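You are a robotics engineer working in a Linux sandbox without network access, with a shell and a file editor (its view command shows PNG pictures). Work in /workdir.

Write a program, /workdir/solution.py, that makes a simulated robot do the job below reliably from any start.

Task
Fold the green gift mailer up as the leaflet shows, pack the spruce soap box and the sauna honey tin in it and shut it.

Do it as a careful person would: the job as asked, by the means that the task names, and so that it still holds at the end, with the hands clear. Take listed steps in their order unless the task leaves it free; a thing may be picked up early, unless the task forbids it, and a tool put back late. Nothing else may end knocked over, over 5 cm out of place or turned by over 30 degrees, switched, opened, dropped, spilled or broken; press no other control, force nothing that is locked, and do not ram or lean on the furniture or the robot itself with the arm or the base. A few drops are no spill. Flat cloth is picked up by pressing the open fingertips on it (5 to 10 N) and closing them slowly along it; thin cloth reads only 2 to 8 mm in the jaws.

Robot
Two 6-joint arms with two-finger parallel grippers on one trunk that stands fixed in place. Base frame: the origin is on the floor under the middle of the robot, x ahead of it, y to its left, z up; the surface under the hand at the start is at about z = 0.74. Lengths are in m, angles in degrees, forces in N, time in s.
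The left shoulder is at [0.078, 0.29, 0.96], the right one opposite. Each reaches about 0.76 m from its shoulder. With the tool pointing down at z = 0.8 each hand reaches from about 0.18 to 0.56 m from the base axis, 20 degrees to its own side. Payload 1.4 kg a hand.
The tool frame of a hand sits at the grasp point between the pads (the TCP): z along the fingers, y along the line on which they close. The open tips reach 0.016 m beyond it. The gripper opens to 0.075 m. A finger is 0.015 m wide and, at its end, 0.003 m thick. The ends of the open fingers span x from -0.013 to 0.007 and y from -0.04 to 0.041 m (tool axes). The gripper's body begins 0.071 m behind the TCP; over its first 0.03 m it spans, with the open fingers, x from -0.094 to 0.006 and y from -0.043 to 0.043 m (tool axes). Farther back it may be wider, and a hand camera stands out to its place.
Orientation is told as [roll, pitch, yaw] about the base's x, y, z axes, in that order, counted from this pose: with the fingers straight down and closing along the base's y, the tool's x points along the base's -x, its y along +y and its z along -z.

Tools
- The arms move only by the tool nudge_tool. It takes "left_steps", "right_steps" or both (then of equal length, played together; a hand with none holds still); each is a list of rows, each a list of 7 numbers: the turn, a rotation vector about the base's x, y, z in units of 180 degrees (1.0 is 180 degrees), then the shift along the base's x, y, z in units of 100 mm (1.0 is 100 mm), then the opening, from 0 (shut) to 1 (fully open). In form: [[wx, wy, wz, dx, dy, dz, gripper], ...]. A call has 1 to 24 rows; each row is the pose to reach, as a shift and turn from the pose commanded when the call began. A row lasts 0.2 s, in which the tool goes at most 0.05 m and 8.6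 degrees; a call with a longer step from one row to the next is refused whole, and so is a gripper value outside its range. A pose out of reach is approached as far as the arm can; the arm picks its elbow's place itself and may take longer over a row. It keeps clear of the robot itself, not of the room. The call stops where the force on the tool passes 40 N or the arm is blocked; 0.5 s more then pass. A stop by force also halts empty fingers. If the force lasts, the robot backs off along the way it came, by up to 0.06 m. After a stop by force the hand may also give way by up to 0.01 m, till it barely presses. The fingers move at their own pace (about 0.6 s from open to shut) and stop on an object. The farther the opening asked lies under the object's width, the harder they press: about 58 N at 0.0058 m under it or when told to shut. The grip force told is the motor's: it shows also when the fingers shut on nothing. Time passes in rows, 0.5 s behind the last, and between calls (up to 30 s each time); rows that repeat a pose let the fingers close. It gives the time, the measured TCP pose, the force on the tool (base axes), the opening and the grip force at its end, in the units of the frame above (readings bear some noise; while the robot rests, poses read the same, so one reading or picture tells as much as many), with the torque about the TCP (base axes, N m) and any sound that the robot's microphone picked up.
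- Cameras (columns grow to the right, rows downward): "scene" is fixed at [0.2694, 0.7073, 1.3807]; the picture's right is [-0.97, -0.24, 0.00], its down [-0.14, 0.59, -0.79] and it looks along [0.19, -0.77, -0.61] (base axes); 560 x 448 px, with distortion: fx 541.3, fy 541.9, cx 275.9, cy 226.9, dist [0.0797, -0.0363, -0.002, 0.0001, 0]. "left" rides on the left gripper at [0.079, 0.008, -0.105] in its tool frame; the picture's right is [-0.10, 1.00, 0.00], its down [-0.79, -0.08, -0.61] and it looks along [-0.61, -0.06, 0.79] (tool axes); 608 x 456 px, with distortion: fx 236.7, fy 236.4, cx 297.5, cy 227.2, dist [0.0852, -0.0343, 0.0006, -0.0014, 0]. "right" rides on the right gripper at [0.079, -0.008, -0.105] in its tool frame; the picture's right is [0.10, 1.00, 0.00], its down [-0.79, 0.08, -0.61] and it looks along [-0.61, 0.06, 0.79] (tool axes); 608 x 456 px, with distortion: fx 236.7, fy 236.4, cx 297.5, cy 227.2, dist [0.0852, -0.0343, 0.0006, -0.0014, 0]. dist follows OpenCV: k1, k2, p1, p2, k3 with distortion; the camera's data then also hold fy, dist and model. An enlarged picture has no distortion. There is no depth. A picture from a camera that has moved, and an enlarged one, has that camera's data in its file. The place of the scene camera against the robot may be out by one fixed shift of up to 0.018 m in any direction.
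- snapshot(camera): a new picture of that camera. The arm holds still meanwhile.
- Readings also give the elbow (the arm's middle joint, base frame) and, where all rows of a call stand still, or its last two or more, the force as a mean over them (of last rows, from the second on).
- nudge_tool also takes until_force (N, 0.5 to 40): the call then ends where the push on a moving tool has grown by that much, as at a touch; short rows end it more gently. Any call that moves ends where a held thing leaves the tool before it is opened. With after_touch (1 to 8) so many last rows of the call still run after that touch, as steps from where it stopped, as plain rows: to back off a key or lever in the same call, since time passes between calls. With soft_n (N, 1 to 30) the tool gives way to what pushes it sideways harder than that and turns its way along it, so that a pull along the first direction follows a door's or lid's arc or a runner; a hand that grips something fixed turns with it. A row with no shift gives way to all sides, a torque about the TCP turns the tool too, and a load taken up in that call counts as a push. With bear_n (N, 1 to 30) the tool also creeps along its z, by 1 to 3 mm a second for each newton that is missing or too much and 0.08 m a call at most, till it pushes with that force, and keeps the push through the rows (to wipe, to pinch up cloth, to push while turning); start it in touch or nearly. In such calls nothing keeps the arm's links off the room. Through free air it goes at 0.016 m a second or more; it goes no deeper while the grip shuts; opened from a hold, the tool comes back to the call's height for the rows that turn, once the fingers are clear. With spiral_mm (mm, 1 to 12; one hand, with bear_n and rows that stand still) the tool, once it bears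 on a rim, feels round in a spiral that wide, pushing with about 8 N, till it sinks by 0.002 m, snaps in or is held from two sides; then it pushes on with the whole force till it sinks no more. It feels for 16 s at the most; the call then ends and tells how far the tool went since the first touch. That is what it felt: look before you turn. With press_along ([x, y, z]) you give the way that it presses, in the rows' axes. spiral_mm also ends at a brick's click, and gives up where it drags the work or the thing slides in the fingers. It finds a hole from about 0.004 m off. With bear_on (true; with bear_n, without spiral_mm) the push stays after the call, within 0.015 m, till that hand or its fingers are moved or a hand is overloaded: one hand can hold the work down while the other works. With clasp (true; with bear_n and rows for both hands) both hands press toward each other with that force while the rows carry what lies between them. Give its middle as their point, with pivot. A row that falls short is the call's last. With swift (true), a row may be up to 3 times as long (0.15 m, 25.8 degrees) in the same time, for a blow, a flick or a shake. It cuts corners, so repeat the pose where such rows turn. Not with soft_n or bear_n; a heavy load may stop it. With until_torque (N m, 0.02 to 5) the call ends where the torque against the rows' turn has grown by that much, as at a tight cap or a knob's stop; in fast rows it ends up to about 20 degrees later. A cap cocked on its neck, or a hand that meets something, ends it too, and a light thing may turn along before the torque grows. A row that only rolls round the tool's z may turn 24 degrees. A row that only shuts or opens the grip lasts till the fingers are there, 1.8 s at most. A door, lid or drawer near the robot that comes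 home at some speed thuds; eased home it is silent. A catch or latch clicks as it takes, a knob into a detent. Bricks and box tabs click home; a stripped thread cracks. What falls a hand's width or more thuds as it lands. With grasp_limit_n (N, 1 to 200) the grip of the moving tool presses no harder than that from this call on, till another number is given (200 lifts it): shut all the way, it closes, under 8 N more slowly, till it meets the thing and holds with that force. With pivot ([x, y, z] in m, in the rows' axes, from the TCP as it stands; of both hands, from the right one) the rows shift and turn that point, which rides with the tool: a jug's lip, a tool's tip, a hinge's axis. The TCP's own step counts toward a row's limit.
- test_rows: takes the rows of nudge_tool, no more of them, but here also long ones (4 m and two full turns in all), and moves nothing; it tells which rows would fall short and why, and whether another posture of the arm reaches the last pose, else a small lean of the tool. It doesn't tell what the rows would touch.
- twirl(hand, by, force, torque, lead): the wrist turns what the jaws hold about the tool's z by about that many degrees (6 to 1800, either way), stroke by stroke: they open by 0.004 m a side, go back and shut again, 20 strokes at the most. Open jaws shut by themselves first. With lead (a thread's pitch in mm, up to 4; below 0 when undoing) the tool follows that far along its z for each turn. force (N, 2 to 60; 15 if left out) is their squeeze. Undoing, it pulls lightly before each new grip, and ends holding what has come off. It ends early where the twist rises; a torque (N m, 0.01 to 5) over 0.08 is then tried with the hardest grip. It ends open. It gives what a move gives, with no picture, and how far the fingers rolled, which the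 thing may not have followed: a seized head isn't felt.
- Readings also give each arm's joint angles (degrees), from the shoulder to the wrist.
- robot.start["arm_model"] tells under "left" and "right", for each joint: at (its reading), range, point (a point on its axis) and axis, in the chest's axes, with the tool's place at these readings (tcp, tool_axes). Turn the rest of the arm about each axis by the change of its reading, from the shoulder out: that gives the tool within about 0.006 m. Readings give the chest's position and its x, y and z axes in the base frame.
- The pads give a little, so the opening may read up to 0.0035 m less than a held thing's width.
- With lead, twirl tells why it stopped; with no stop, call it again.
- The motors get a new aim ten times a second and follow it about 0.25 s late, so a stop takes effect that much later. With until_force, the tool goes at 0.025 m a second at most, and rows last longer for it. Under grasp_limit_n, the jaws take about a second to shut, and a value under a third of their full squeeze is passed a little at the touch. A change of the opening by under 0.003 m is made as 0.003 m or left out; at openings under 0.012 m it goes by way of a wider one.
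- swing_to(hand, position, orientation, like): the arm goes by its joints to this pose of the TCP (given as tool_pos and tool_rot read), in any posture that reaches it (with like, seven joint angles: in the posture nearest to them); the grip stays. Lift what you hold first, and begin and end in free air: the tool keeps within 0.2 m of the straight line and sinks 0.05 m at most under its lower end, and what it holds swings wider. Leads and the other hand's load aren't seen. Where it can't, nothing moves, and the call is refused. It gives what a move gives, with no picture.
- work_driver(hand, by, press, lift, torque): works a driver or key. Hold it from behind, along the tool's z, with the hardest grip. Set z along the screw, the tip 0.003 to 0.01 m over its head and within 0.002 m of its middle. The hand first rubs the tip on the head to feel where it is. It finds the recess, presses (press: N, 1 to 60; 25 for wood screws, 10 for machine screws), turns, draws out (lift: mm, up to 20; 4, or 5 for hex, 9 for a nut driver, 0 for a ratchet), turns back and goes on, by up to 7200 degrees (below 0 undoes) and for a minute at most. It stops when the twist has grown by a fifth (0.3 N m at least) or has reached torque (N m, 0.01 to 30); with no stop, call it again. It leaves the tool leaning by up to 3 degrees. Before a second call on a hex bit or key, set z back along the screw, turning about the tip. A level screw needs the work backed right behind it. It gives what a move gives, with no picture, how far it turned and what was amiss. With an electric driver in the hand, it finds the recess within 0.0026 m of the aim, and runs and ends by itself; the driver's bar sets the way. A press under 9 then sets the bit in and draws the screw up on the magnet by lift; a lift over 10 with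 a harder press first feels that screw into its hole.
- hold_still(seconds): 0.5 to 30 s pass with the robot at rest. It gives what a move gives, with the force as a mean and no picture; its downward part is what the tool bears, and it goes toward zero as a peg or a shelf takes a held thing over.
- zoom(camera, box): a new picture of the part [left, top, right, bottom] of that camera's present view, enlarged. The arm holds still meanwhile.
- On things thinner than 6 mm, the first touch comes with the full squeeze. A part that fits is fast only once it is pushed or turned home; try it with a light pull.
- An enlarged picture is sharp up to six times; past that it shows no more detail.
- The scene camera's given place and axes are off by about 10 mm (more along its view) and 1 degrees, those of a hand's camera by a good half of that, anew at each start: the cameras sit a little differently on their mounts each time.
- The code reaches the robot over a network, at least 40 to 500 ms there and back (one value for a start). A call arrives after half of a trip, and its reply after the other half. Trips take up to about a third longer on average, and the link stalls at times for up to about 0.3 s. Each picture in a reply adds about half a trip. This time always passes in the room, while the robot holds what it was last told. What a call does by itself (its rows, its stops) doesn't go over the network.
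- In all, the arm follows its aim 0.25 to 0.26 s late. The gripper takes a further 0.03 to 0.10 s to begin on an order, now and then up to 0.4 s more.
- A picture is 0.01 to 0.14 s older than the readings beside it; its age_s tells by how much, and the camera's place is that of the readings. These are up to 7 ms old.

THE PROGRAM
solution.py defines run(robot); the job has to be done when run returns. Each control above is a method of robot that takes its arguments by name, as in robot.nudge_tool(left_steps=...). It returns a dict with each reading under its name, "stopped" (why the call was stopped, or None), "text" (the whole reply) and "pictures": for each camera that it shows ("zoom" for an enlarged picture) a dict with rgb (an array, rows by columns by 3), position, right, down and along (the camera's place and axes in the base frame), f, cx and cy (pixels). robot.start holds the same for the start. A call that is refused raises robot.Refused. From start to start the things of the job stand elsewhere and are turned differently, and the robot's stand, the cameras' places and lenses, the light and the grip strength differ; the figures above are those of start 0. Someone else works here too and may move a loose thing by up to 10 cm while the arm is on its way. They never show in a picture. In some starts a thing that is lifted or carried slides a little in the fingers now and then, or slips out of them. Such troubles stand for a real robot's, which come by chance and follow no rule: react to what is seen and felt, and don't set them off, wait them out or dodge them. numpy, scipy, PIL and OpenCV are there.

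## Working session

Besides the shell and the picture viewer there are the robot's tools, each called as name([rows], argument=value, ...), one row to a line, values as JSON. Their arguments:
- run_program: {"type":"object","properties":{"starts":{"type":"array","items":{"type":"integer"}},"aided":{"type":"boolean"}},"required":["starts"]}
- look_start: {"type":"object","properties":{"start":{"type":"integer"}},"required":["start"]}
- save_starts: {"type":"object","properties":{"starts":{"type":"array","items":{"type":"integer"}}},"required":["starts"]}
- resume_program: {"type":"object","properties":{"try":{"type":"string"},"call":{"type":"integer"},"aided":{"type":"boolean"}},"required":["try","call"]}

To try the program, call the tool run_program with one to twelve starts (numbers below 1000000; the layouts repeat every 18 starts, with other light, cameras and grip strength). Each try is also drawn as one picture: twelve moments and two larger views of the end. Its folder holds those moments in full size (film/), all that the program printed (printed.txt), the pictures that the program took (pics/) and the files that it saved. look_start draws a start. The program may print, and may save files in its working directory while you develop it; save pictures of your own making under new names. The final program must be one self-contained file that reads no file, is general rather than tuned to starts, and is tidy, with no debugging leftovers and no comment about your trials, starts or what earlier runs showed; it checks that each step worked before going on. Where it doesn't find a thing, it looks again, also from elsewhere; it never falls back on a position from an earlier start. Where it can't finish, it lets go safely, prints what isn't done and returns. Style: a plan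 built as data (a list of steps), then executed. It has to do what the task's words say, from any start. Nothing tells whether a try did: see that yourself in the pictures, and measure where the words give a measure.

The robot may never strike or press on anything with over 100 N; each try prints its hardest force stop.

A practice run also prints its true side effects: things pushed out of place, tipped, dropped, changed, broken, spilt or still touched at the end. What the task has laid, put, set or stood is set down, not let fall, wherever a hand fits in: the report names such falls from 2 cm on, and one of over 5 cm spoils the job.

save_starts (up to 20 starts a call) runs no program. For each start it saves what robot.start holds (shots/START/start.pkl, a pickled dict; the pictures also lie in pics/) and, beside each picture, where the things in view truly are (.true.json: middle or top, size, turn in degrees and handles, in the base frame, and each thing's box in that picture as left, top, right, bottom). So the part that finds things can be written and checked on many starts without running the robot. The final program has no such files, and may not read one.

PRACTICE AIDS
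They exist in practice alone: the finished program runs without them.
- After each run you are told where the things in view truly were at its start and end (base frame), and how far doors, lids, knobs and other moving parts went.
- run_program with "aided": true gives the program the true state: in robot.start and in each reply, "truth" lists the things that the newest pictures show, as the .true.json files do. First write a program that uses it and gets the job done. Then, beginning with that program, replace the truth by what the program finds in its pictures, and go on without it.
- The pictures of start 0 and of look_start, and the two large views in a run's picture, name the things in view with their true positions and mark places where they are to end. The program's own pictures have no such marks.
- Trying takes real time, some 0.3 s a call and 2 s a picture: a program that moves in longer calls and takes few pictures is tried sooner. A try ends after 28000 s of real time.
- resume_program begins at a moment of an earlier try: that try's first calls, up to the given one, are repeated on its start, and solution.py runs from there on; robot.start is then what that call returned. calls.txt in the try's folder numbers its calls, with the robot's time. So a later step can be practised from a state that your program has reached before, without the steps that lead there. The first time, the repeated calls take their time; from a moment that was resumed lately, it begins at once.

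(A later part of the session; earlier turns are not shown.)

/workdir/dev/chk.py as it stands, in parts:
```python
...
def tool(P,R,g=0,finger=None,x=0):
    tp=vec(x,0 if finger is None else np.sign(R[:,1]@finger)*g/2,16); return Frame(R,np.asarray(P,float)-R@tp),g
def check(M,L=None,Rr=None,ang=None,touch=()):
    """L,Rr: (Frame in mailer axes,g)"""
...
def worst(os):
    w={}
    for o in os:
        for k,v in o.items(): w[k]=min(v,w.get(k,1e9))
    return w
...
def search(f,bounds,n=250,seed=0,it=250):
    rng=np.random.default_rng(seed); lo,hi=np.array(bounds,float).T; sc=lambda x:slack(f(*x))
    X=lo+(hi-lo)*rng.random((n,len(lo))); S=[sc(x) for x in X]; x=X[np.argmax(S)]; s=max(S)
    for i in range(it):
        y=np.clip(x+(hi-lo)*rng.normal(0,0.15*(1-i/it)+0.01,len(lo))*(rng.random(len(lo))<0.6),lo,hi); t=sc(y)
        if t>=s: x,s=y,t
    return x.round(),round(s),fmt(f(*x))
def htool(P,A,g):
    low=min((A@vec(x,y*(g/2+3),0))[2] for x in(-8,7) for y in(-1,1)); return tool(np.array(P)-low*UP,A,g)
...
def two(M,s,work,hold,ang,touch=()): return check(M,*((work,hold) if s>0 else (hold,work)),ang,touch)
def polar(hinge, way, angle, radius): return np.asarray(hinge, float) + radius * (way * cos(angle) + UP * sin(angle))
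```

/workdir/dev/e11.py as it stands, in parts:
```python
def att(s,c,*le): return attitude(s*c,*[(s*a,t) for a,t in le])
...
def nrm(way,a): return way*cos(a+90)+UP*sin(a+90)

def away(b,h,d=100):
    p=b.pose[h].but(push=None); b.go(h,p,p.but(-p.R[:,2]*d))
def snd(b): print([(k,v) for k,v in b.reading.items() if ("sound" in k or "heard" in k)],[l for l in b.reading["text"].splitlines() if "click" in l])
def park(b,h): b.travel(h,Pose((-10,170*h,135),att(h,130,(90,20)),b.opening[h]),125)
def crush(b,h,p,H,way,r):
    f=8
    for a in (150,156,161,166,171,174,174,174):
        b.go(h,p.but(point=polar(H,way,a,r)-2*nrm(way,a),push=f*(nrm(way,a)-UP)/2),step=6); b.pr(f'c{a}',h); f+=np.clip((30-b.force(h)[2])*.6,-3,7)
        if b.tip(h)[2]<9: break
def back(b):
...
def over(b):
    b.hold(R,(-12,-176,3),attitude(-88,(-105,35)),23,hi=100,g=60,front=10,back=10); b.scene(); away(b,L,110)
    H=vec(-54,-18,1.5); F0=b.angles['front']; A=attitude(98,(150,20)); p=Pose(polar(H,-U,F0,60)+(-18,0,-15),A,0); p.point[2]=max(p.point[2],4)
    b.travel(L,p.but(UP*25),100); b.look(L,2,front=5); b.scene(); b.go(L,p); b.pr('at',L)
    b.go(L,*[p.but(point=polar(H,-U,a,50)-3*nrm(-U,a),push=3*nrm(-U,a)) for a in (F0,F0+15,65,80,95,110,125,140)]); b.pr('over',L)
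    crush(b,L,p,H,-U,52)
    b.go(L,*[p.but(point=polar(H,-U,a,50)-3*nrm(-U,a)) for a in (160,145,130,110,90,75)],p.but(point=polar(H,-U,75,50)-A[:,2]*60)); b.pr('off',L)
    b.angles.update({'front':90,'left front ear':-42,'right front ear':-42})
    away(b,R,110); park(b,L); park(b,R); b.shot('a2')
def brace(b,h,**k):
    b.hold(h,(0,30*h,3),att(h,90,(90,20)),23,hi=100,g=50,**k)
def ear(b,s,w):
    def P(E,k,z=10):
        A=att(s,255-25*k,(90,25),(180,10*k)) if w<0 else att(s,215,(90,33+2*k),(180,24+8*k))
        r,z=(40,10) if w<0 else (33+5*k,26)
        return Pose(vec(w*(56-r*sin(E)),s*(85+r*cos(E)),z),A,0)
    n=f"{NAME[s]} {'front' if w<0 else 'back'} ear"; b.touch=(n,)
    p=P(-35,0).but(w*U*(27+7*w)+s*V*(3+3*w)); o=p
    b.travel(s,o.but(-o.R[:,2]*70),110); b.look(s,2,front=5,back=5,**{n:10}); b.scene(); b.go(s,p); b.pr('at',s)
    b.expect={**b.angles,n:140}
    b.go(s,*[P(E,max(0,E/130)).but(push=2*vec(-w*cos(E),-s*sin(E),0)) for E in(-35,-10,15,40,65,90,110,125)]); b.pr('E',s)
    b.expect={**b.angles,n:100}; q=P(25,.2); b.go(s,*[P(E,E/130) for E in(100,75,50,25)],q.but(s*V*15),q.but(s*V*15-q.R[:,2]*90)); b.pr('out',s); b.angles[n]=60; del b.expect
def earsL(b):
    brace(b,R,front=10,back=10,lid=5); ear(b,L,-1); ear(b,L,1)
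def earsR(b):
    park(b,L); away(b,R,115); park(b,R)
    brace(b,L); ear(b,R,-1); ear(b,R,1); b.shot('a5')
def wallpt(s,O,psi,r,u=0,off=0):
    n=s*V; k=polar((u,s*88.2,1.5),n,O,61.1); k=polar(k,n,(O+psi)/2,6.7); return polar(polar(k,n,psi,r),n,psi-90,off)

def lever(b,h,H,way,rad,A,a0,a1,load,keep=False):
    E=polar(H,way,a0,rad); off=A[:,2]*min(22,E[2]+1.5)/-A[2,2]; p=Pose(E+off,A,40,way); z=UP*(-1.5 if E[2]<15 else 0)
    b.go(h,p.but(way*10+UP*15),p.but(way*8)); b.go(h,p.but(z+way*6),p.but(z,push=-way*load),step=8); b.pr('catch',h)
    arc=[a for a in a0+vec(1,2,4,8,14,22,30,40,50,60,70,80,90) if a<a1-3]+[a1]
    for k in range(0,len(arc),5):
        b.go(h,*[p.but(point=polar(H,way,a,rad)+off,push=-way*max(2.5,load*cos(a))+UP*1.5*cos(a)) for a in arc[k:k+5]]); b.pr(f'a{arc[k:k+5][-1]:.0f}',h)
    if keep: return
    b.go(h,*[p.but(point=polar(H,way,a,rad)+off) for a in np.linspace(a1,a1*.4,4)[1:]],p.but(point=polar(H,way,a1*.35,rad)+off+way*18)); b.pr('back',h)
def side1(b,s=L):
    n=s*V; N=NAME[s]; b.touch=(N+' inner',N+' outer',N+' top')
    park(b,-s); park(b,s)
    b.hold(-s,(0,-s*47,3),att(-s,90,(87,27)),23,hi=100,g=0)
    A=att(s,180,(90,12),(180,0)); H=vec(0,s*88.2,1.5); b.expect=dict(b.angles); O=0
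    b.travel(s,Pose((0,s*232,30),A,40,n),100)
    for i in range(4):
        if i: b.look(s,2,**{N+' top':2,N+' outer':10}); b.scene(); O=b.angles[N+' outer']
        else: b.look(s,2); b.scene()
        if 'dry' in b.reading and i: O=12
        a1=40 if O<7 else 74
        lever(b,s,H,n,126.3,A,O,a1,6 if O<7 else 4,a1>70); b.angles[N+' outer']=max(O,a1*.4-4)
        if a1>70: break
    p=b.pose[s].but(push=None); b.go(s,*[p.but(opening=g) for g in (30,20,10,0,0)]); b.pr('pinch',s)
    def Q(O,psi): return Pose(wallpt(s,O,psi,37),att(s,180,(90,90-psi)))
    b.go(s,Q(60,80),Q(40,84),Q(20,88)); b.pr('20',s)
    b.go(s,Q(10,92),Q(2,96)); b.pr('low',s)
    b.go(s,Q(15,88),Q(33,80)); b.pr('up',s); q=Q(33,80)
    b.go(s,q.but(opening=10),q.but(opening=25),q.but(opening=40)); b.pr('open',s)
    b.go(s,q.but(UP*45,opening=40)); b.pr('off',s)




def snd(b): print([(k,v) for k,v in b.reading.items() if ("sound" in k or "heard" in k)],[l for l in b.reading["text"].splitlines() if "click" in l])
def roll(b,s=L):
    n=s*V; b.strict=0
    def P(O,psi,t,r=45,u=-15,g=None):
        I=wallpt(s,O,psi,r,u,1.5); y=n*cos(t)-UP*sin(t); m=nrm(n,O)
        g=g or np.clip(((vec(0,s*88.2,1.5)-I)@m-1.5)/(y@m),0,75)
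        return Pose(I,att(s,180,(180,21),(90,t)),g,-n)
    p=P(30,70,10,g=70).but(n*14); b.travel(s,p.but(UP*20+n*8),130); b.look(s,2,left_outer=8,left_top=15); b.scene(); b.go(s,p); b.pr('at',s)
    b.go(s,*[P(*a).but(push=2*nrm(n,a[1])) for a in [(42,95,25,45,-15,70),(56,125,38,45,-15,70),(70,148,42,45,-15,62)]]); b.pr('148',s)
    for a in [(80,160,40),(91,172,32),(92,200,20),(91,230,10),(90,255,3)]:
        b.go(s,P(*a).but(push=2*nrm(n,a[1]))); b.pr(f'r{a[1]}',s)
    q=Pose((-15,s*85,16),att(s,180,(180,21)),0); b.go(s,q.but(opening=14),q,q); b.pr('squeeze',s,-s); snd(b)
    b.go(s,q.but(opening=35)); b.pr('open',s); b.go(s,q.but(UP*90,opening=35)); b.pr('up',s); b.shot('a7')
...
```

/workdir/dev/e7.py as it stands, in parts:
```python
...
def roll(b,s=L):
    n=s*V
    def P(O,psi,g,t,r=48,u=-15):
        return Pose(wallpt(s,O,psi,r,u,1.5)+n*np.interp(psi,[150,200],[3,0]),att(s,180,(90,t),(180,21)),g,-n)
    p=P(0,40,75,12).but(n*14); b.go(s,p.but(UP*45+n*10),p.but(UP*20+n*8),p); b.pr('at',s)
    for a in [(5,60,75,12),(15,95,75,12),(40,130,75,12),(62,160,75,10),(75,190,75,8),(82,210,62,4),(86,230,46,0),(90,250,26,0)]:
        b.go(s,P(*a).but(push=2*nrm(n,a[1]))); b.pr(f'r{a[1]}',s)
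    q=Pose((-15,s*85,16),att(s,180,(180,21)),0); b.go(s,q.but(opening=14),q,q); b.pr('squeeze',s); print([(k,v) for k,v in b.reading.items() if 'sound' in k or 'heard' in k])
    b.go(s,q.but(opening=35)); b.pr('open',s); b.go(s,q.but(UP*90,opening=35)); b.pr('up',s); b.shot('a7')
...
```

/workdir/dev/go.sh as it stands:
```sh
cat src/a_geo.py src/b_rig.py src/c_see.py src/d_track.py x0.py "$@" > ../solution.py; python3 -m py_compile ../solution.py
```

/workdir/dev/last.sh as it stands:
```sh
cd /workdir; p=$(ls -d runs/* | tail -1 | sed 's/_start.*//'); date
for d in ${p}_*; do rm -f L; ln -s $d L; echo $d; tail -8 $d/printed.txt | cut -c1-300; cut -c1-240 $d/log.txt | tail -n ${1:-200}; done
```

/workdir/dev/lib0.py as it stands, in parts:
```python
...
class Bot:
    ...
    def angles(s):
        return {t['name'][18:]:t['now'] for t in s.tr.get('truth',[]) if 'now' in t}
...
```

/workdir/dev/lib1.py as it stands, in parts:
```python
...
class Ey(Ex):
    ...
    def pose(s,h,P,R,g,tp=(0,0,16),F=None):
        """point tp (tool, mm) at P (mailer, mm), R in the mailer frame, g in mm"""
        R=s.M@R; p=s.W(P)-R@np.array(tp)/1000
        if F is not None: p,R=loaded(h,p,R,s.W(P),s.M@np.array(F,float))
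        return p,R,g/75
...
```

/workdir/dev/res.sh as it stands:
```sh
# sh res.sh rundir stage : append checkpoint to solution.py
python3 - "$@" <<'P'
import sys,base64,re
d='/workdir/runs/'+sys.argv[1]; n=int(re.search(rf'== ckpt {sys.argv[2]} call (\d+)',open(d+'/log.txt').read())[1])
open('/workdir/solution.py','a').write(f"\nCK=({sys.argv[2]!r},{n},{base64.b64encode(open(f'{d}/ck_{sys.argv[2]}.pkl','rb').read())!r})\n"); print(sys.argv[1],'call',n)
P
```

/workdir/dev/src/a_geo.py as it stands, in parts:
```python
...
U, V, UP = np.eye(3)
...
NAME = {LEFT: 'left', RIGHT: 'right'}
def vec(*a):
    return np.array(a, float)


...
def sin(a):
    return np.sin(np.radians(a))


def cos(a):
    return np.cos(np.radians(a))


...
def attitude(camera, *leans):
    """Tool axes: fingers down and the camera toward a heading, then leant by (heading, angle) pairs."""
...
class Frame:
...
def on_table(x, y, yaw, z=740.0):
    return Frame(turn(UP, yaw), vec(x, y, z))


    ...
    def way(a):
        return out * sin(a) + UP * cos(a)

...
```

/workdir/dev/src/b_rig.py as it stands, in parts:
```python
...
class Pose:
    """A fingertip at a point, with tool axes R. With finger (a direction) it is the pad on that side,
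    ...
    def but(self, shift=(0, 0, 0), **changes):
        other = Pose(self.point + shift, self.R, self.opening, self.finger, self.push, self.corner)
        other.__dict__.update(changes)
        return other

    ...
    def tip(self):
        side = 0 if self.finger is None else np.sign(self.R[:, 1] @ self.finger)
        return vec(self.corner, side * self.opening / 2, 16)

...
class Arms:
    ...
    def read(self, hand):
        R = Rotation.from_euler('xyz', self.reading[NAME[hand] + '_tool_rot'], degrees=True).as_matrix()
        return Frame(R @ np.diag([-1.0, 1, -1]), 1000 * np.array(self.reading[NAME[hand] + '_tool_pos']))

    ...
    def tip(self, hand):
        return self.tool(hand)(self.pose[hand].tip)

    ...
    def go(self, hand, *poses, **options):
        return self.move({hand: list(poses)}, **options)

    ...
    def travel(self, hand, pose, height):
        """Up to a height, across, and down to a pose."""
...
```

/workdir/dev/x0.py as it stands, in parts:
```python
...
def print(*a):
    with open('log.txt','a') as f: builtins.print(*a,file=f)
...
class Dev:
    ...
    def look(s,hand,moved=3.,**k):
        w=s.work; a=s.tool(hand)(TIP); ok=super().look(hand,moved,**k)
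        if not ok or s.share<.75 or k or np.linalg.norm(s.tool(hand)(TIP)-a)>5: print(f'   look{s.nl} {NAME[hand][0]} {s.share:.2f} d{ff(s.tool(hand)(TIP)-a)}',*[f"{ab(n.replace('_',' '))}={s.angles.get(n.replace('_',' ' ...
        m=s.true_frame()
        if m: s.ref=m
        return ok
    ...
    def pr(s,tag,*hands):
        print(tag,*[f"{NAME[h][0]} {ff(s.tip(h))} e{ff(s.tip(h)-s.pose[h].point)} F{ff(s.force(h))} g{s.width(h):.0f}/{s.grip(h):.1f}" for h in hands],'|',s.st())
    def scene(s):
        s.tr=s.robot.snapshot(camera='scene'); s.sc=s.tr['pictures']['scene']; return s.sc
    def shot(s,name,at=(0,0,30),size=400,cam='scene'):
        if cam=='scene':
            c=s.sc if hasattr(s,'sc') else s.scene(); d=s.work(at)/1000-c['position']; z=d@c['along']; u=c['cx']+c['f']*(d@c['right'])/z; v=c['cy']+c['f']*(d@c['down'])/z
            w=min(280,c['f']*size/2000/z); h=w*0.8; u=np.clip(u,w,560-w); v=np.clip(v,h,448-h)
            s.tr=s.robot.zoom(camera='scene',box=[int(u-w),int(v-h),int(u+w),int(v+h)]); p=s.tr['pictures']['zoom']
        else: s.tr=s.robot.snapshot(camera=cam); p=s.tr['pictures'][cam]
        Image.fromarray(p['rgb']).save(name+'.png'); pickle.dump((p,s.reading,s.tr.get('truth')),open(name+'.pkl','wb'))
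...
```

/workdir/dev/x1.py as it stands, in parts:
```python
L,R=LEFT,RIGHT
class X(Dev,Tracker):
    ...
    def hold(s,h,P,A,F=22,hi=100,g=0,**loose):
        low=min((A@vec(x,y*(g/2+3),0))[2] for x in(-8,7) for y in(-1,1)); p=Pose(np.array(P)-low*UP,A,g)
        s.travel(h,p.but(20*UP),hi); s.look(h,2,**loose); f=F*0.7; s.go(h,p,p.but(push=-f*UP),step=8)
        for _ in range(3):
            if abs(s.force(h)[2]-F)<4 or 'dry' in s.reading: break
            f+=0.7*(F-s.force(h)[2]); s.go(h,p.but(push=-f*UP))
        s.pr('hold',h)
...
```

```bash
cd /workdir/dev; sh last.sh
```

```text
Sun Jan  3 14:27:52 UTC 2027
runs/041_start13
   look8 l 0.94 d-41,-4,2 F=42 B=28 | F=42 M24,1,0 y-5 t0
hold l -16,180,1 e-6,1,-6 F2,-2,23 g61/0.0 | 
   look9 r 0.70 d-0,9,2 B=28 L=-2 | B=26 F=42
hook r 235,-41,117 e7,0,-4 F1,-1,-2 g0/46.2 | B=34 F=42 M-2,0,2 y-1 t1
138 r 7,-27,43 e-10,3,9 F-4,-1,11 g0/45.9 | B=137 F=42 lbe=-2 rbe=-2 M-2,0,1 y-1 t0
c150 r 5,-27,36 e-5,3,6 F5,-1,25 g0/46.0 | B=144 F=42 lbe=-12 rbe=-12 M-2,0,0 y-1 t0
c156 r 0,-28,28 e-7,2,4 F6,-1,30 g0/46.3 | B=148 F=42 lbe=-23 rbe=-23 M-2,0,0 y-1 t0
c161 r -1,-29,25 e-7,1,5 F3,-1,32 g0/46.1 | B=151 F=42 lbe=-31 rbe=-31 M-2,0,0 y-1 t0
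c166 r -3,-28,23 e-7,2,7 F4,-0,32 g0/45.9 | B=154 F=42 lbe=-41 rbe=-41 M-2,0,0 y-1 t0
c171 r -4,-28,19 e-7,2,7 F3,0,30 g0/45.7 | B=159 F=42 lbe=-58 rbe=-58 M-2,0,0 y-1 t0
c174 r -6,-28,15 e-8,2,6 F3,1,30 g0/45.9 | B=163 F=42 lbe=-76 rbe=-76 M-2,0,0 y-1 t0
c174 r -6,-28,15 e-8,2,6 F3,-0,31 g0/46.0 | B=163 F=42 lbe=-79 rbe=-79 M-2,0,0 y-1 t0
c174 r -6,-28,15 e-8,2,7 F4,-1,31 g0/45.9 | B=164 F=42 lbe=-79 rbe=-79 M-2,0,0 y-1 t0
ret r 118,-49,238 e1,1,-0 F-4,-1,-1 g0/46.1 | B=96 F=42 lbe=-41 M-2,0,1 y-1 t0
== ckpt back call 46 t=60.4
   look10 r 0.86 d5,-8,1 F=40 B=95 | lbe=-41 rbe=-41 M-2,0,1 y-1 t0
hold r -20,-181,7 e-8,-5,-5 F-0,-2,24 g60/0.1 | lbe=-41 rbe=-41
   look11 l 1.02 d1,1,-3 F=47 | B=95 F=42 rbe=-41
at l -119,-17,26 e-1,1,1 F1,0,1 g0/42.2 | B=95 F=42 rbe=-41
over l -24,-15,33 e-7,3,-3 F-8,4,2 g0/42.6 | B=92 F=92 rbe=-41 M32,-10,1 y-9 t0
c150 l -23,-14,17 e-13,4,-13 F-5,3,2 g0/42.8 | B=92 F=97 lbe=-40 rbe=-41 M32,-10,1 y-9 t0
c156 l -29,-10,0 e-22,8,-24 F-7,3,6 g0/42.7 | B=92 F=99 rbe=-41 M32,-10,1 y-9 t0
off l -84,-7,103 e1,1,-4 F1,0,-1 g0/42.3 | B=92 F=53 rbe=-41 M33,-10,1 y-10 t0
== ckpt over call 63 t=84.8
   look12 r 0.00 d0,0,0 F=90 B=95 L=-2 | B=91 F=50 rbe=-41 M39,5,0 y-5 t0
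hold r -4,-31,4 e-4,-1,-1 F-4,-2,16 g51/1.9 | B=86 rbe=-41
   look13 l 0.28 d0,0,0 F=90 B=95 lfe=-42 | B=86 rbe=-41
at l -105,116,11 e-6,-2,1 F-0,-0,2 g0/42.5 | B=86 rbe=-41
E l -31,57,11 e-7,-6,1 F4,-1,-2 g0/43.1 | B=86 rbe=-41
out l -41,173,91 e1,-2,-1 F-0,1,-1 g0/43.0 | B=86 rbe=-41
   look14 l 0.88 d-55,-0,5 F=90 B=88 lbe=-37 | B=86 lbe=-40 rbe=-41
   ! None ['row 2 (row 2: the arm is stretched; short by 0.015 m and 1.0 degrees)']
TROUBLE cut
```

```bash
cd /workdir/dev; python3 - <<'P'
s=open('e11.py').read()
s=s.replace("(-12,-176,3),attitude(-88,(-105,35)),23,hi=100,g=60","(-12,-172,3),attitude(-100,(-100,33)),24,hi=100,g=62")
s=s.replace("push=3*nrm(-U,a)) for a in (F0,F0+15,65,80,95,110,125,140)]); b.pr('over',L)","push=3*nrm(-U,a)-UP*3*(a>85)) for a in (F0,F0+15,65,80,95,110,125,140)]); b.pr('over',L,R)")
s=s.replace("if b.tip(h)[2]<9: break","if b.tip(h)[2]<15: break")
open('e11.py','w').write(s)
P
sh go.sh x1.py e11.py; python3 dry.py 362 -130 -17 | grep -i "back:\|over:"; sh res.sh 041_start13 back
```

```text
over:757>hold:693 cR:right wing=9
over:757>away:734 cR:right wing=9
over:759 pL=12 cR:right wing=9
over:760 cR:right wing=9
over:761>crush:740 cR:right wing=9
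over:762 cR:right wing=9 hh=17
over:764>away:734 cR:right wing=9
041_start13 call 46
```

resume_program(try="041_start13", call=46, aided=true)

```text
start 13: the program ran to its end; ended at 87 s after 20 calls; force stops 1, the hardest at 40 N; side effects: none; picture: runs/042_start13/film.png
truly, at the start (base frame, m): green gift mailer middle [0.351, -0.133, 0.741], turned -106.0 degrees; spruce soap box middle [0.27, 0.183, 0.753], turned -91.0 degrees; green gift mailer inside top [0.355, -0.134, 0.743], turned -106.0 degrees; sauna honey tin middle [0.363, 0.175, 0.753], turned -101.0 degrees; green gift mailer front wall middle [0.27, -0.11, 0.741], turned to 0.0 degrees (shut 90.0, open 0.0); green gift mailer left front ear middle [0.3, -0.006, 0.741], turned to -0.0 degrees (shut 90.0, open 0.0); green gift mailer left outer wall middle [0.383, -0.018, 0.741], turned to -0.0 degrees (shut 90.0, open 0.0); green gift mailer back wall middle [0.432, -0.156, 0.741], turned to -0.0 degrees (shut 90.0, open 0.0); green gift mailer right front ear middle [0.241, -0.215, 0.741], turned to -0.0 degrees (shut 90.0, open 0.0); green gift mailer right outer wall middle [0.318, -0.247, 0.741], turned to -0.0 degrees (shut 90.0, open 0.0); green gift mailer left wall top middle [0.392, 0.014, 0.741], turned to 0.0 degrees (shut 90.0, open 0.0); green gift mailer left back ear middle [0.46, -0.051, 0.741], turned to 0.0 degrees (shut 90.0, open 0.0); small order tray middle [0.315, 0.179, 0.745], turned -95.0 degrees; green gift mailer right wall top middle [0.309, -0.28, 0.741], turned to 0.0 degrees (shut 90.0, open 0.0); green gift mailer right back ear middle [0.401, -0.26, 0.741], turned to 0.0 degrees (shut 90.0, open 0.0); green gift mailer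 left inner wall middle [0.401, 0.046, 0.741], turned to 0.0 degrees (shut 90.0, open 0.0)
truly, at the end (base frame, m): green gift mailer middle [0.393, -0.127, 0.741], turned -110.0 degrees; spruce soap box middle [0.27, 0.183, 0.753], turned -91.0 degrees; green gift mailer inside top [0.397, -0.129, 0.743], turned -110.0 degrees; sauna honey tin middle [0.363, 0.175, 0.753], turned -101.0 degrees; green gift mailer right lid wing middle [0.399, -0.236, 0.855], turned to 0.4 degrees (shut 90.0, open 0.0); green gift mailer left lid wing middle [0.468, -0.049, 0.855], turned to 0.0 degrees (shut 90.0, open 0.0); green gift mailer right front ear middle [0.298, -0.208, 0.77], turned to -8.7 degrees (shut 90.0, open 0.0); green gift mailer right back ear middle [0.42, -0.247, 0.772], turned to -40.6 degrees (shut 90.0, open 0.0); green gift mailer right outer wall middle [0.352, -0.239, 0.742], turned to 0.0 degrees (shut 90.0, open 0.0); green gift mailer lid middle [0.434, -0.142, 0.854], turned to 1.3 degrees (shut 90.0, open 0.0); green gift mailer right wall top middle [0.34, -0.271, 0.742], turned to -0.3 degrees (shut 90.0, open 0.0); green gift mailer tuck flap middle [0.425, -0.139, 0.933], turned to 1.4 degrees (shut 90.0, open 0.0); green gift mailer left front ear middle [0.373, -0.004, 0.77], turned to -8.7 degrees (shut 90.0, open 0.0); green gift mailer right inner wall middle [0.329, -0.302, 0.742], turned to 0.3 degrees (shut 90.0, open 0.0); green gift mailer left wall top middle [0.446, 0.016, 0.742], turned to -0.3 degrees (shut 90.0, open 0.0); green gift mailer left inner wall middle [0.457, 0.047, 0.742], turned to 0.4 degrees (shut 90.0, open 0.0)
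truly, parts that move: green gift mailer front wall turns from 90 (shut) to 0 (open) degrees: 0 at the start, 0 to 147.6 on the way, 81.8 at the end; green gift mailer left front ear turns from 90 (shut) to 0 (open) degrees: -0 at the start, -22.6 to -0 on the way, -8.7 at the end; green gift mailer left outer wall turns from 90 (shut) to 0 (open) degrees: -0 at the start, -0 to 1.2 on the way, 0 at the end; green gift mailer back wall turns from 90 (shut) to 0 (open) degrees: -0 at the start, -0 to 163.5 on the way, 94.9 at the end; green gift mailer right front ear turns from 90 (shut) to 0 (open) degrees: -0 at the start, -22.6 to -0 on the way, -8.7 at the end; green gift mailer right outer wall turns from 90 (shut) to 0 (open) degrees: -0 at the start, -0 to 0.8 on the way, 0 at the end; green gift mailer left wall top turns from 90 (shut) to 0 (open) degrees: 0 at the start, -0.3 to 0 on the way, -0.3 at the end; green gift mailer left back ear turns from 90 (shut) to 0 (open) degrees: 0 at the start, -78.8 to 0 on the way, -40.6 at the end
```

```bash
cd /workdir/dev; sh last.sh
```

```text
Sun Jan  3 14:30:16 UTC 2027
runs/042_start13
   look10 r 0.92 d4,-7,1 F=44 B=95 | lbe=-41 rbe=-41 M-2,0,1 y-1 t0
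hold r -18,-175,3 e-6,-3,-4 F-2,-1,26 g62/0.0 | lbe=-41 rbe=-41
   look11 l 0.99 d1,2,-3 F=47 | B=95 F=42 rbe=-41
at l -115,-16,29 e-0,2,0 F0,-0,2 g0/41.8 | B=95 F=42 rbe=-41
over l -28,-14,28 e-10,4,-8 F-8,3,4 g0/41.7 r -20,-175,3 e-8,-3,-4 F-3,1,26 g62/0.1 | B=95 F=133 lbe=-41 rbe=-41
c150 l -25,-14,23 e-15,4,-6 F-7,-0,13 g0/41.4 | B=95 F=139 lbe=-41 lfe=-4 rbe=-41 rfe=-4
c156 l -25,-13,17 e-17,5,-7 F-8,-1,28 g0/41.6 | B=95 F=144 lbe=-41 lfe=-14 rbe=-41 rfe=-14
c161 l -26,-12,10 e-20,6,-10 F-8,-0,28 g0/41.4 | B=95 F=148 lbe=-41 lfe=-23 rbe=-41 rfe=-23
off l -84,-8,102 e0,-0,-4 F-0,-0,-2 g0/41.5 | B=95 F=82 lfe=-9 rbe=-41 rfe=-9
== ckpt over call 64 t=85.1
   ! stopped in row 6 (right hand): the force on the tool passed its limit at 40 N (the reading []
TROUBLE cut
```

```bash
cd /workdir/dev; python3 - <<'P'
s=open('e11.py').read()
s=s.replace("point=polar(H,-U,a,50)-3*nrm(-U,a),push=3*nrm(-U,a)-UP*3*(a>85)","point=polar(H,-U,a,53)-2*nrm(-U,a),push=3*nrm(-U,a)+U*3*(a>85)")
s=s.replace("push=f*(nrm(way,a)-UP)/2)","push=f*(nrm(way,a)-UP)/2-way*4)")
s=s.replace("b.hold(h,(0,30*h,3),att(h,90,(90,20)),23,hi=100,g=50,**k)","b.hold(h,(-14,30*h,3),att(h,90,(90,20)),23,hi=100,g=42,**k)")
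s=s.replace("Pose((-10,170*h,135)","Pose((-20,170*h,135)").replace("(-12,-172,3)","(-20,-174,3)")
i=s.index('def side1'); j=s.index('def roll')
s=s[:i]+'''def side1(b,s=L):
    n=s*V; N=NAME[s]; b.touch=(N+' inner',N+' outer',N+' top')
    park(b,-s); park(b,s)
    b.hold(-s,(-10,-s*47,3),att(-s,90,(95,27)),23,hi=100,g=0)
    A=att(s,180,(180,16),(90,12)); H=vec(-27,s*152,1.5); b.expect=dict(b.angles); psi=0
    b.travel(s,Pose((-27,s*236,30),A,40,n),100)
    for i in range(4):
        if i: b.look(s,2,**{N+' top':15,N+' outer':2}); b.scene(); psi=b.angles[N+' top']+b.angles.get(N+' outer',0)
        else: b.look(s,2); b.scene()
        if 'dry' in b.reading and i: psi=25
        last=psi>17
        lever(b,s,H,n,66.5,A,psi,80 if last else 70,4 if last else 6,last); b.angles[N+' top']=max(psi,20)
        if last: break
    p=b.pose[s].but(push=None); b.go(s,*[p.but(opening=g) for g in (30,20,10,0,0)]); b.pr('pinch',s)
    def Q(O,psi,f=0): return Pose(wallpt(s,O,psi,43,-27),att(s,180,(180,16+O/6),(90,90-psi)),push=f*nrm(n,O))
    b.go(s,Q(0,80),Q(15,82,3),Q(35,85,4),Q(55,88,4),Q(68,90,4)); b.pr('O68',s)
    b.go(s,Q(50,90),Q(30,92),Q(12,96),Q(2,100)); b.pr('low',s)
    b.go(s,Q(15,90),Q(33,82)); b.pr('up',s); q=Q(33,82)
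    b.go(s,q.but(opening=10),q.but(opening=25),q.but(opening=40)); b.pr('open',s)
    b.go(s,q.but(UP*45,opening=40)); b.pr('off',s); b.angles.update({N+' outer':25,N+' top':42}); del b.expect
'''+s[j:]
s=s.replace("(180,21)","(180,28)").replace("r=45,u=-15","r=45,u=-12").replace(",45,-15,",",45,-12,").replace("Pose((-15,s*85,16)","Pose((-12,s*85,18)").replace("b.travel(s,p.but(UP*20+n*8),130); b.look(s,2,left_outer=8,left_top=15); b.scene(); b.go(s,p)","b.go(s,p.but(UP*45+n*10),p.but(UP*20+n*8),p)")
s=s.replace("def lever(b,h,H,way,rad,A,a0,a1,load,keep=False):\n    E=polar(H,way,a0,rad); off=A[:,2]*min(22,E[2]+1.5)/-A[2,2]; p=Pose(E+off,A,40,way)","def lever(b,h,H,way,rad,A,a0,a1,load,keep=False):\n    E=polar(H,way,a0,rad); off=A[:,2]*min(24,E[2]+1.5)/-A[2,2]; off[0]*=way[0]**2; p=Pose(E+off,A,40,way,corner=7*(A[2,0]<-.1))")
open('e11.py','w').write(s)
P
sh go.sh x1.py e11.py; python3 dry.py 372 -130 -17 | grep -v "first\|second"; sh res.sh 041_start13 back
```

```text
brace:766>hold:693 cL:front=-1 cR:tuck=-1 cL:tuck=3 cR:front=-1
earsL:779>ear:774 cR:front=-1 cL:left front ear=0
earsL:779>ear:776 cL:left wing=-1 cR:front=-1 cL:left front ear=6
earsL:779>ear:777 cL:left front ear=-0 cR:front=-1
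earsR:781>park:736 cR:tuck=7 cR:front=-1
earsR:781>away:734 cR:front=-1
earsR:782>ear:774 cL:front=-1 cR:right front ear=1
earsR:782>ear:776 cL:front=-1 cR:right wing=-1 cR:right front ear=2
earsR:782>ear:777 cL:front=-1 cR:right front ear=-0
side1:796>park:736 cL:front=-1 cL:tuck=3
side1:797>hold:693 cR:right front ear=9
side1:799 cR:right front ear=9
side1:805>lever:788 cR:right front ear=9
side1:805>lever:791 cL:left wing=4 cR:right front ear=9
side1:805>lever:793 cR:right front ear=9
side1:807 cL:left wing=6 cR:right front ear=9
side1:809 cR:right front ear=9
side1:810 cR:right front ear=9 cL:left wing=9
side1:811 cR:right front ear=9
side1:812 cR:right front ear=9
side1:813 cR:right front ear=9
roll:820 cR:right front ear=9
roll:821 cL:left inner=-1 cR:right front ear=9
roll:823 cL:left front ear=-1 cR:right front ear=9
roll:824 cL:left front ear=-1 cR:right front ear=9
roll:825 cL:left front ear=-1 cR:right front ear=9
time 172
041_start13 call 46
```

```bash
cd /workdir/dev; cat > s8.py <<'P'
exec(open('chk.py').read())
import sys
M=on_table(368,-130,-17)
s=int(sys.argv[1])
for w in (1,-1):
    N=NAME[s]; n=f"{N} {'front' if w<0 else 'back'} ear"; o=f"{N} {'back' if w<0 else 'front'} ear"
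    def f(c0,v0,u0,c1,v1,u1,c2,v2,u2,r,z):
        os=[]
        for E in (-45,-15,15,45,75,105,138):
            c,tv,tu=[np.interp(E,(-45,45,138),x) for x in ((c0,c1,c2),(v0,v1,v2),(u0,u1,u2))]
            P=vec(w*(56-r*sin(E)),s*(85+r*cos(E)),z)+6*vec(w*cos(E),s*sin(E),0); T=tool(P,att(s,c,(180,tu),(90,tv)))
            r_=two(M,s,T,None,{'front':90,'back':94,n:E,o:-42 if w>0 else 70},(n,))
            os.append({k:(v+7 if n in k else v) for k,v in r_.items()})
        return worst(os)
    print(N,w,search(f,[(90,270),(0,55),(-35,25)]*2+[(60,270),(0,45),(0,40),(30,42),(12,30)],n=150,it=900),flush=True)
P
python3 s8.py 1 & python3 s8.py -1; wait
```

```text
left 1 (array([125.,  55.,   1., 203.,  53.,  24., 256.,   9.,  31.,  41.,  30.]), 12, 'jL=13 cL:left back ear=22')
right 1 (array([138.,  23., -26., 270.,  33.,  18., 254.,  32.,  26.,  39.,  29.]), 12, 'jR=12 cR:right back ear=22')
left -1 (array([171.,  45.,  23., 268.,  12.,   6., 243.,  45.,   0.,  32.,  30.]), 6, 'jL=9 pL=35 cL:left front ear=16')
right -1 (array([116.,  38., -26., 232.,  18.,  -0., 229.,   1.,  13.,  30.,  14.]), -3, 'jR=31 pR=24 cR:right front ear=7')
```

```bash
cd /workdir/dev; cat > s8.py <<'P'
exec(open('chk.py').read())
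import sys
M=on_table(368,-130,-17)
for w in ([1] if sys.argv[1]=='b' else [-1]):
    def f(c0,v0,u0,c2,v2,u2,r,z):
      os=[]
      for s in (1,-1):
        N=NAME[s]; n=f"{N} {'front' if w<0 else 'back'} ear"; o=f"{N} {'back' if w<0 else 'front'} ear"
        for E in (-50,-10,30,65,100,138):
            c,tv,tu=[np.interp(E,(-50,138),x) for x in ((c0,c2),(v0,v2),(u0,u2))]
            P=vec(w*(56-r*sin(E)),s*(85+r*cos(E)),z)+6*vec(w*cos(E),s*sin(E),0); T=tool(P,att(s,c,(180,tu),(90,tv)))
            r_=two(M,s,T,None,{'front':90,'back':94,n:E,o:-42 if w>0 else 70},(n,))
            os.append({k:(v+7 if n in k else v) for k,v in r_.items()})
      return worst(os)
    print(w,search(f,[(150,270),(0,55),(-35,30),(150,270),(0,45),(0,40),(30,42),(15,30)],n=200,it=700),flush=True)
P
python3 s8.py b & python3 s8.py f; wait
```

```text
1 (array([196.,  53.,  27., 239.,  42.,  30.,  38.,  30.]), 8, 'jL=19 cL:left back ear=19 cL:left inner=22 cL:back=18 jR=11 pR=30 cR:right back ear=19 cR:right inner=22 cR:back=18')
-1 (array([212.,  25.,  -2., 260.,  45.,   0.,  32.,  30.]), 5, 'jL=19 cL:left front ear=15 cL:left back ear=15 jR=24 pR=31 cR:right front ear=15 cR:right back ear=15')
```

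```bash
cd /workdir/dev; python3 - <<'P'
s=open('e11.py').read()
i=s.index('def brace'); j=s.index('def wallpt')
s=s[:i]+'''def ear(b,s,w):
    n=f"{NAME[s]} {'front' if w<0 else 'back'} ear"; b.touch=(n,)
    def P(E,r=38):
        c,tv,tu=[np.interp(E,(-50,138),x) for x in (((215,258),(27,40),(0,3)) if w<0 else ((200,238),(52,42),(27,30)))]
        return Pose(vec(w*(56-r*sin(E)),s*(85+r*cos(E)),21+3*w)+3*vec(w*cos(E),s*sin(E),0),att(s,c,(180,tu),(90,tv)),0)
    p=P(-75,44)
    b.travel(s,p.but(-p.R[:,2]*70+s*V*20),110); b.look(s,2,front=5,back=5,**{n:10}); b.scene(); b.go(s,p.but(-p.R[:,2]*40+s*V*10),p); b.pr('at',s)
    b.expect={**b.angles,n:140}
    b.go(s,*[P(E).but(push=2*vec(-w*cos(E),-s*sin(E),0)) for E in(-50,-25,0,25,50,75,100,120,135)]); b.pr('E',s)
    b.expect={**b.angles,n:100}; q=P(35); b.go(s,*[P(E) for E in(110,85,60,35)],q.but(s*V*15),q.but(s*V*15-q.R[:,2]*90)); b.pr('out',s); b.angles[n]=70; del b.expect
def earsL(b):
    ear(b,L,-1); ear(b,L,1)
def earsR(b):
    b.hold(L,(-15,176,3),attitude(90,(90,33)),24,hi=100,g=62); away(b,R,110)
    ear(b,R,-1); ear(b,R,1); away(b,L,110); b.shot('a5')
'''+s[j:]
s=s.replace("away(b,R,110); park(b,L); park(b,R); b.shot('a2')","park(b,L); b.shot('a2')")
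open('e11.py','w').write(s)
P
sh go.sh x1.py e11.py; python3 dry.py 372 -130 -17 | grep  "ear:\|ears"; sh res.sh 041_start13 back
```

```text
earsL:776>ear:771 cL:left back ear=-0 cL:left front ear=1
earsL:776>ear:773 cL:left front ear=1
earsL:776>ear:774 cL:left front ear=1 cL:left inner=9
earsR:779>ear:771 pR=13 cR:right back ear=-1 cR:right front ear=1
earsR:779>ear:773 cR:right inner=8 cR:right front ear=0
earsR:779>ear:774 cR:right front ear=0
041_start13 call 46
```

resume_program(try="041_start13", call=46, aided=true)

```text
start 13: the program ran to its end; ended at 88 s after 21 calls; force stops 0; side effects: gift box right inner is still touched; picture: runs/043_start13/film.png
truly, at the start (base frame, m): green gift mailer middle [0.351, -0.133, 0.741], turned -106.0 degrees; spruce soap box middle [0.27, 0.183, 0.753], turned -91.0 degrees; green gift mailer inside top [0.355, -0.134, 0.743], turned -106.0 degrees; sauna honey tin middle [0.363, 0.175, 0.753], turned -101.0 degrees; green gift mailer front wall middle [0.27, -0.11, 0.741], turned to 0.0 degrees (shut 90.0, open 0.0); green gift mailer left front ear middle [0.3, -0.006, 0.741], turned to -0.0 degrees (shut 90.0, open 0.0); green gift mailer left outer wall middle [0.383, -0.018, 0.741], turned to -0.0 degrees (shut 90.0, open 0.0); green gift mailer back wall middle [0.432, -0.156, 0.741], turned to -0.0 degrees (shut 90.0, open 0.0); green gift mailer right front ear middle [0.241, -0.215, 0.741], turned to -0.0 degrees (shut 90.0, open 0.0); green gift mailer right outer wall middle [0.318, -0.247, 0.741], turned to -0.0 degrees (shut 90.0, open 0.0); green gift mailer left wall top middle [0.392, 0.014, 0.741], turned to 0.0 degrees (shut 90.0, open 0.0); green gift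 mailer left back ear middle [0.46, -0.051, 0.741], turned to 0.0 degrees (shut 90.0, open 0.0); small order tray middle [0.315, 0.179, 0.745], turned -95.0 degrees; green gift mailer right wall top middle [0.309, -0.28, 0.741], turned to 0.0 degrees (shut 90.0, open 0.0); green gift mailer right back ear middle [0.401, -0.26, 0.741], turned to 0.0 degrees (shut 90.0, open 0.0); green gift mailer left inner wall middle [0.401, 0.046, 0.741], turned to 0.0 degrees (shut 90.0, open 0.0)
truly, at the end (base frame, m): green gift mailer middle [0.43, -0.158, 0.742], turned -124.0 degrees; spruce soap box middle [0.27, 0.183, 0.753], turned -91.0 degrees; green gift mailer inside top [0.433, -0.161, 0.743], turned -124.0 degrees; sauna honey tin middle [0.363, 0.175, 0.753], turned -101.0 degrees; green gift mailer right inner wall middle [0.325, -0.312, 0.741], turned to 0.2 degrees (shut 90.0, open 0.0); green gift mailer left front ear middle [0.427, -0.025, 0.759], turned to -1.5 degrees (shut 90.0, open 0.0); green gift mailer right wall top middle [0.343, -0.285, 0.741], turned to -0.2 degrees (shut 90.0, open 0.0); green gift mailer left wall top middle [0.516, -0.032, 0.742], turned to -0.3 degrees (shut 90.0, open 0.0); green gift mailer left outer wall middle [0.497, -0.06, 0.742], turned to 0.1 degrees (shut 90.0, open 0.0); green gift mailer right outer wall middle [0.362, -0.257, 0.742], turned to -0.0 degrees (shut 90.0, open 0.0); green gift mailer left inner wall middle [0.534, -0.005, 0.742], turned to 0.3 degrees (shut 90.0, open 0.0); green gift mailer right front ear middle [0.305, -0.205, 0.759], turned to -0.0 degrees (shut 90.0, open 0.0); green gift mailer right back ear middle [0.428, -0.282, 0.771], turned to -40.6 degrees (shut 90.0, open 0.0);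 green gift mailer left back ear middle [0.544, -0.112, 0.771], turned to -40.5 degrees (shut 90.0, open 0.0); green gift mailer front wall middle [0.365, -0.114, 0.76], turned to 37.8 degrees (shut 90.0, open 0.0); green gift mailer left lid wing middle [0.526, -0.104, 0.855], turned to 0.0 degrees (shut 90.0, open 0.0)
truly, parts that move: green gift mailer front wall turns from 90 (shut) to 0 (open) degrees: 0 at the start, 0 to 95.2 on the way, 37.8 at the end; green gift mailer left front ear turns from 90 (shut) to 0 (open) degrees: -0 at the start, -1.7 to -0 on the way, -1.5 at the end; green gift mailer left outer wall turns from 90 (shut) to 0 (open) degrees: -0 at the start, -0 to 0.1 on the way, 0.1 at the end; green gift mailer back wall turns from 90 (shut) to 0 (open) degrees: -0 at the start, -0 to 95.5 on the way, 92.3 at the end; green gift mailer right front ear turns from 90 (shut) to 0 (open) degrees: -0 at the start, -0 to -0 on the way, -0 at the end; green gift mailer right outer wall turns from 90 (shut) to 0 (open) degrees: -0 at the start, -0.2 to 0.1 on the way, -0 at the end; green gift mailer left wall top turns from 90 (shut) to 0 (open) degrees: 0 at the start, -0.3 to 0 on the way, -0.3 at the end; green gift mailer left back ear turns from 90 (shut) to 0 (open) degrees: 0 at the start, -40.6 to 0 on the way, -40.5 at the end
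```

```bash
cd /workdir/dev; sh last.sh
```

```text
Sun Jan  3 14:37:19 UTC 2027
runs/043_start13
   look10 r 0.95 d5,-6,-0 F=44 B=94 | lbe=-41 rbe=-41 M-2,0,1 y-1 t0
hold r -25,-180,2 e-5,-6,-4 F-4,-1,24 g62/0.0 | lbe=-41 rbe=-41
   look11 l 0.99 d1,2,-3 F=47 | B=95 F=42 rbe=-41
at l -116,-16,29 e-0,2,1 F0,0,1 g0/41.8 | B=95 F=42 rbe=-41
over l -10,-10,41 e5,8,4 F-7,4,3 g0/42.3 r -20,-181,2 e-0,-7,-5 F-1,1,18 g62/0.0 | B=92 F=90 rbe=-41 M49,-5,1 y-12 t0
c150 l -11,-8,22 e-1,10,-7 F-7,3,3 g0/41.8 | B=92 F=92 lbe=-40 rbe=-41 M50,-4,1 y-12 t0
c156 l -14,-7,6 e-6,11,-19 F-5,3,3 g0/41.6 | B=92 F=95 lbe=-40 rbe=-41 M50,-4,0 y-12 t0
off l -85,-5,104 e-1,2,-2 F-0,1,-2 g0/41.7 | B=92 F=51 rbe=-41 M50,-4,1 y-12 t0
== ckpt over call 61 t=80.6
   look12 l 0.94 d-82,-33,3 F=92 B=92 lfe=-42 | B=92 F=51 rbe=-41 M50,-4,1 y-12 t0
at l -101,94,20 e-2,1,2 F-2,0,2 g0/42.1 | F=20 lbe=-40 lfe=-2 rbe=-41
   ! None ["row 5 (row 5: the arm can't take that pose from this posture; short by 0.005 m and 3.0 degrees)"]
TROUBLE cut
```

```bash
cd /workdir/dev; cat > s7.py <<'P'
exec(open('chk.py').read())
base={'back':93,'lid':0,'left back ear':-42,'right back ear':-42}
for M in (on_table(368,-130,-17),on_table(385,-130,-17)):
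 for v in (-20,20):
  def f(c,a,t):
    H=htool((60,v,0),attitude(c,(a,t)),0); os=[]
    for F,e in ((90,0),(165,-80)):
        P=polar((-54,v,1.5),-U,F,50)+polar((0,0,0),-U,F-90,2)
        os.append(check(M,tool(P,attitude(98,(150,20)),0,None),H,{**base,'front':F,'left front ear':e,'right front ear':e},('front','back')))
    return worst(os)
  print(v,search(f,[(-200,-40),(-90,20),(10,50)],n=100,it=200))
P
python3 s7.py
```

```text
-20 (array([-80., -40.,  48.]), 6, 'cL:front=22 jR=15 cR:back=16 guard=28 cL:right front ear=26')
20 (array([-79., -43.,  47.]), 5, 'cL:front=22 jR=19 cR:back=15 guard=27 cL:lid=29')
-20 (array([-154.,  -59.,   50.]), 1, 'cL:front=22 jR=30 cR:back=11 guard=23 cL:right front ear=26')
20 (array([-78., -46.,  46.]), 4, 'cL:front=22 jR=21 cR:back=14 guard=26 cL:lid=29')
```

```bash
cd /workdir/dev; python3 - <<'P'
s=open('e11.py').read()
s=s.replace("(-20,-174,3),attitude(-100,(-100,33)),24,hi=100,g=62","(0,-186,3),attitude(-90,(-90,35)),26,hi=100,g=68").replace("H=vec(-54,-18,1.5)","H=vec(-54,-28,1.5)")
s=s.replace("+U*3*(a>85)","+U*2*(a>85)")
i=s.index('def earsL'); j=s.index('def wallpt')
s=s[:i]+'''def brace(b,h):
    A=att(h,90,(90,20)); b.travel(h,Pose((-25,50*h,95),A,44),110); b.go(h,Pose((-5,45*h,80),A,44))
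    b.hold(h,(-4,30*h,3),A,24,hi=0,g=44)
def unbrace(b,h):
    away(b,h,80); p=b.pose[h]; b.go(h,p.but((-20,10*h,30))); park(b,h)
def earsL(b):
    away(b,R,110); brace(b,R); ear(b,L,-1); ear(b,L,1)
def earsR(b):
    park(b,L); unbrace(b,R); brace(b,L)
    ear(b,R,-1); ear(b,R,1); park(b,R); unbrace(b,L); b.shot('a5')
'''+s[j:]
s=s.replace("    park(b,-s); park(b,s)\n","")
open('e11.py','w').write(s)
P
sh go.sh x1.py e11.py; python3 dry.py 372 -130 -17 | grep  "ear:\|ears\|brace\|over"; sh res.sh 041_start13 back
```

```text
earsL:781>brace:776 cR:lid=7
brace:777>hold:693 cL:lid=8 cL:front=5 cR:lid=3 cR:front=6
earsL:781>ear:771 cR:front=6 cL:left back ear=-0 cL:left front ear=1
earsL:781>ear:773 cR:front=6 cL:left front ear=1
earsL:781>ear:774 cL:left front ear=1 cR:front=6 cL:left inner=9
earsR:783>park:736 cR:front=6
unbrace:779>away:734 cL:front=5 cL:lid=9 cR:front=6 cR:lid=9 cR:right wing=10
earsR:784>ear:771 cL:front=5 pR=13 cR:right back ear=-1 cR:right front ear=1
earsR:784>ear:773 cL:front=5 cR:right inner=8 cR:right front ear=0
earsR:784>ear:774 cL:front=5 cR:right front ear=0
earsR:784>park:736 cL:front=5
041_start13 call 46
```

resume_program(try="041_start13", call=46, aided=true)

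```text
start 13: the program ran to its end; ended at 184 s after 86 calls; force stops 1, the hardest at 40 N; side effects: gift box is still touched; gift box left inner is still touched; picture: runs/044_start13/film.png
truly, at the start (base frame, m): green gift mailer middle [0.351, -0.133, 0.741], turned -106.0 degrees; spruce soap box middle [0.27, 0.183, 0.753], turned -91.0 degrees; green gift mailer inside top [0.355, -0.134, 0.743], turned -106.0 degrees; sauna honey tin middle [0.363, 0.175, 0.753], turned -101.0 degrees; green gift mailer front wall middle [0.27, -0.11, 0.741], turned to 0.0 degrees (shut 90.0, open 0.0); green gift mailer left front ear middle [0.3, -0.006, 0.741], turned to -0.0 degrees (shut 90.0, open 0.0); green gift mailer left outer wall middle [0.383, -0.018, 0.741], turned to -0.0 degrees (shut 90.0, open 0.0); green gift mailer back wall middle [0.432, -0.156, 0.741], turned to -0.0 degrees (shut 90.0, open 0.0); green gift mailer right front ear middle [0.241, -0.215, 0.741], turned to -0.0 degrees (shut 90.0, open 0.0); green gift mailer right outer wall middle [0.318, -0.247, 0.741], turned to -0.0 degrees (shut 90.0, open 0.0); green gift mailer left wall top middle [0.392, 0.014, 0.741], turned to 0.0 degrees (shut 90.0, open 0.0); green gift mailer left back ear middle [0.46, -0.051, 0.741], turned to 0.0 degrees (shut 90.0, open 0.0); small order tray middle [0.315, 0.179, 0.745], turned -95.0 degrees; green gift mailer right wall top middle [0.309, -0.28, 0.741], turned to 0.0 degrees (shut 90.0, open 0.0); green gift mailer right back ear middle [0.401, -0.26, 0.741], turned to 0.0 degrees (shut 90.0, open 0.0); green gift mailer left inner wall middle [0.401, 0.046, 0.741], turned to 0.0 degrees (shut 90.0, open 0.0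)
truly, at the end (base frame, m): green gift mailer middle [0.388, -0.135, 0.741], turned -106.0 degrees; spruce soap box middle [0.27, 0.183, 0.753], turned -91.0 degrees; sauna honey tin middle [0.363, 0.175, 0.753], turned -101.0 degrees; green gift mailer left inner wall middle [0.428, 0.002, 0.817], turned to 29.7 degrees (shut 90.0, open 0.0); green gift mailer right front ear middle [0.325, -0.211, 0.776], turned to 76.9 degrees (shut 90.0, open 0.0); green gift mailer left wall top middle [0.426, -0.005, 0.785], turned to 8.2 degrees (shut 90.0, open 0.0); green gift mailer right outer wall middle [0.355, -0.249, 0.742], turned to 0.7 degrees (shut 90.0, open 0.0); green gift mailer front wall middle [0.329, -0.118, 0.771], turned to 74.9 degrees (shut 90.0, open 0.0); green gift mailer left front ear middle [0.376, -0.035, 0.776], turned to 72.4 degrees (shut 90.0, open 0.0); green gift mailer left outer wall middle [0.419, -0.028, 0.762], turned to 42.3 degrees (shut 90.0, open 0.0); green gift mailer back wall middle [0.444, -0.151, 0.772], turned to 81.6 degrees (shut 90.0, open 0.0); green gift mailer right back ear middle [0.431, -0.254, 0.768], turned to -43.8 degrees (shut 90.0, open 0.0); green gift mailer right wall top middle [0.345, -0.282, 0.742], turned to -0.3 degrees (shut 90.0, open 0.0); green gift mailer left lid wing middle [0.485, -0.06, 0.854], turned to 0.0 degrees (shut 90.0, open 0.0); green gift mailer left back ear middle [0.488, -0.057, 0.768], turned to -39.7 degrees (shut 90.0, open 0.0); green gift mailer right lid wing middle [0.429, -0.25, 0.854], turned to 0.4 degrees (shut 90.0, open 0.0)
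truly, parts that move: green gift mailer front wall turns from 90 (shut) to 0 (open) degrees: 0 at the start, 0 to 156 on the way, 74.9 at the end; green gift mailer left front ear turns from 90 (shut) to 0 (open) degrees: -0 at the start, -46.7 to 144.1 on the way, 72.4 at the end; green gift mailer left outer wall turns from 90 (shut) to 0 (open) degrees: -0 at the start, -0 to 80.6 on the way, 42.3 at the end; green gift mailer back wall turns from 90 (shut) to 0 (open) degrees: -0 at the start, -0 to 95.5 on the way, 81.6 at the end; green gift mailer right front ear turns from 90 (shut) to 0 (open) degrees: -0 at the start, -46.7 to 147.9 on the way, 76.9 at the end; green gift mailer right outer wall turns from 90 (shut) to 0 (open) degrees: -0 at the start, -0 to 1.6 on the way, 0.7 at the end; green gift mailer left wall top turns from 90 (shut) to 0 (open) degrees: 0 at the start, -0.3 to 20.6 on the way, 8.2 at the end; green gift mailer left back ear turns from 90 (shut) to 0 (open) degrees: 0 at the start, -79.3 to 0 on the way, -39.7 at the end
```

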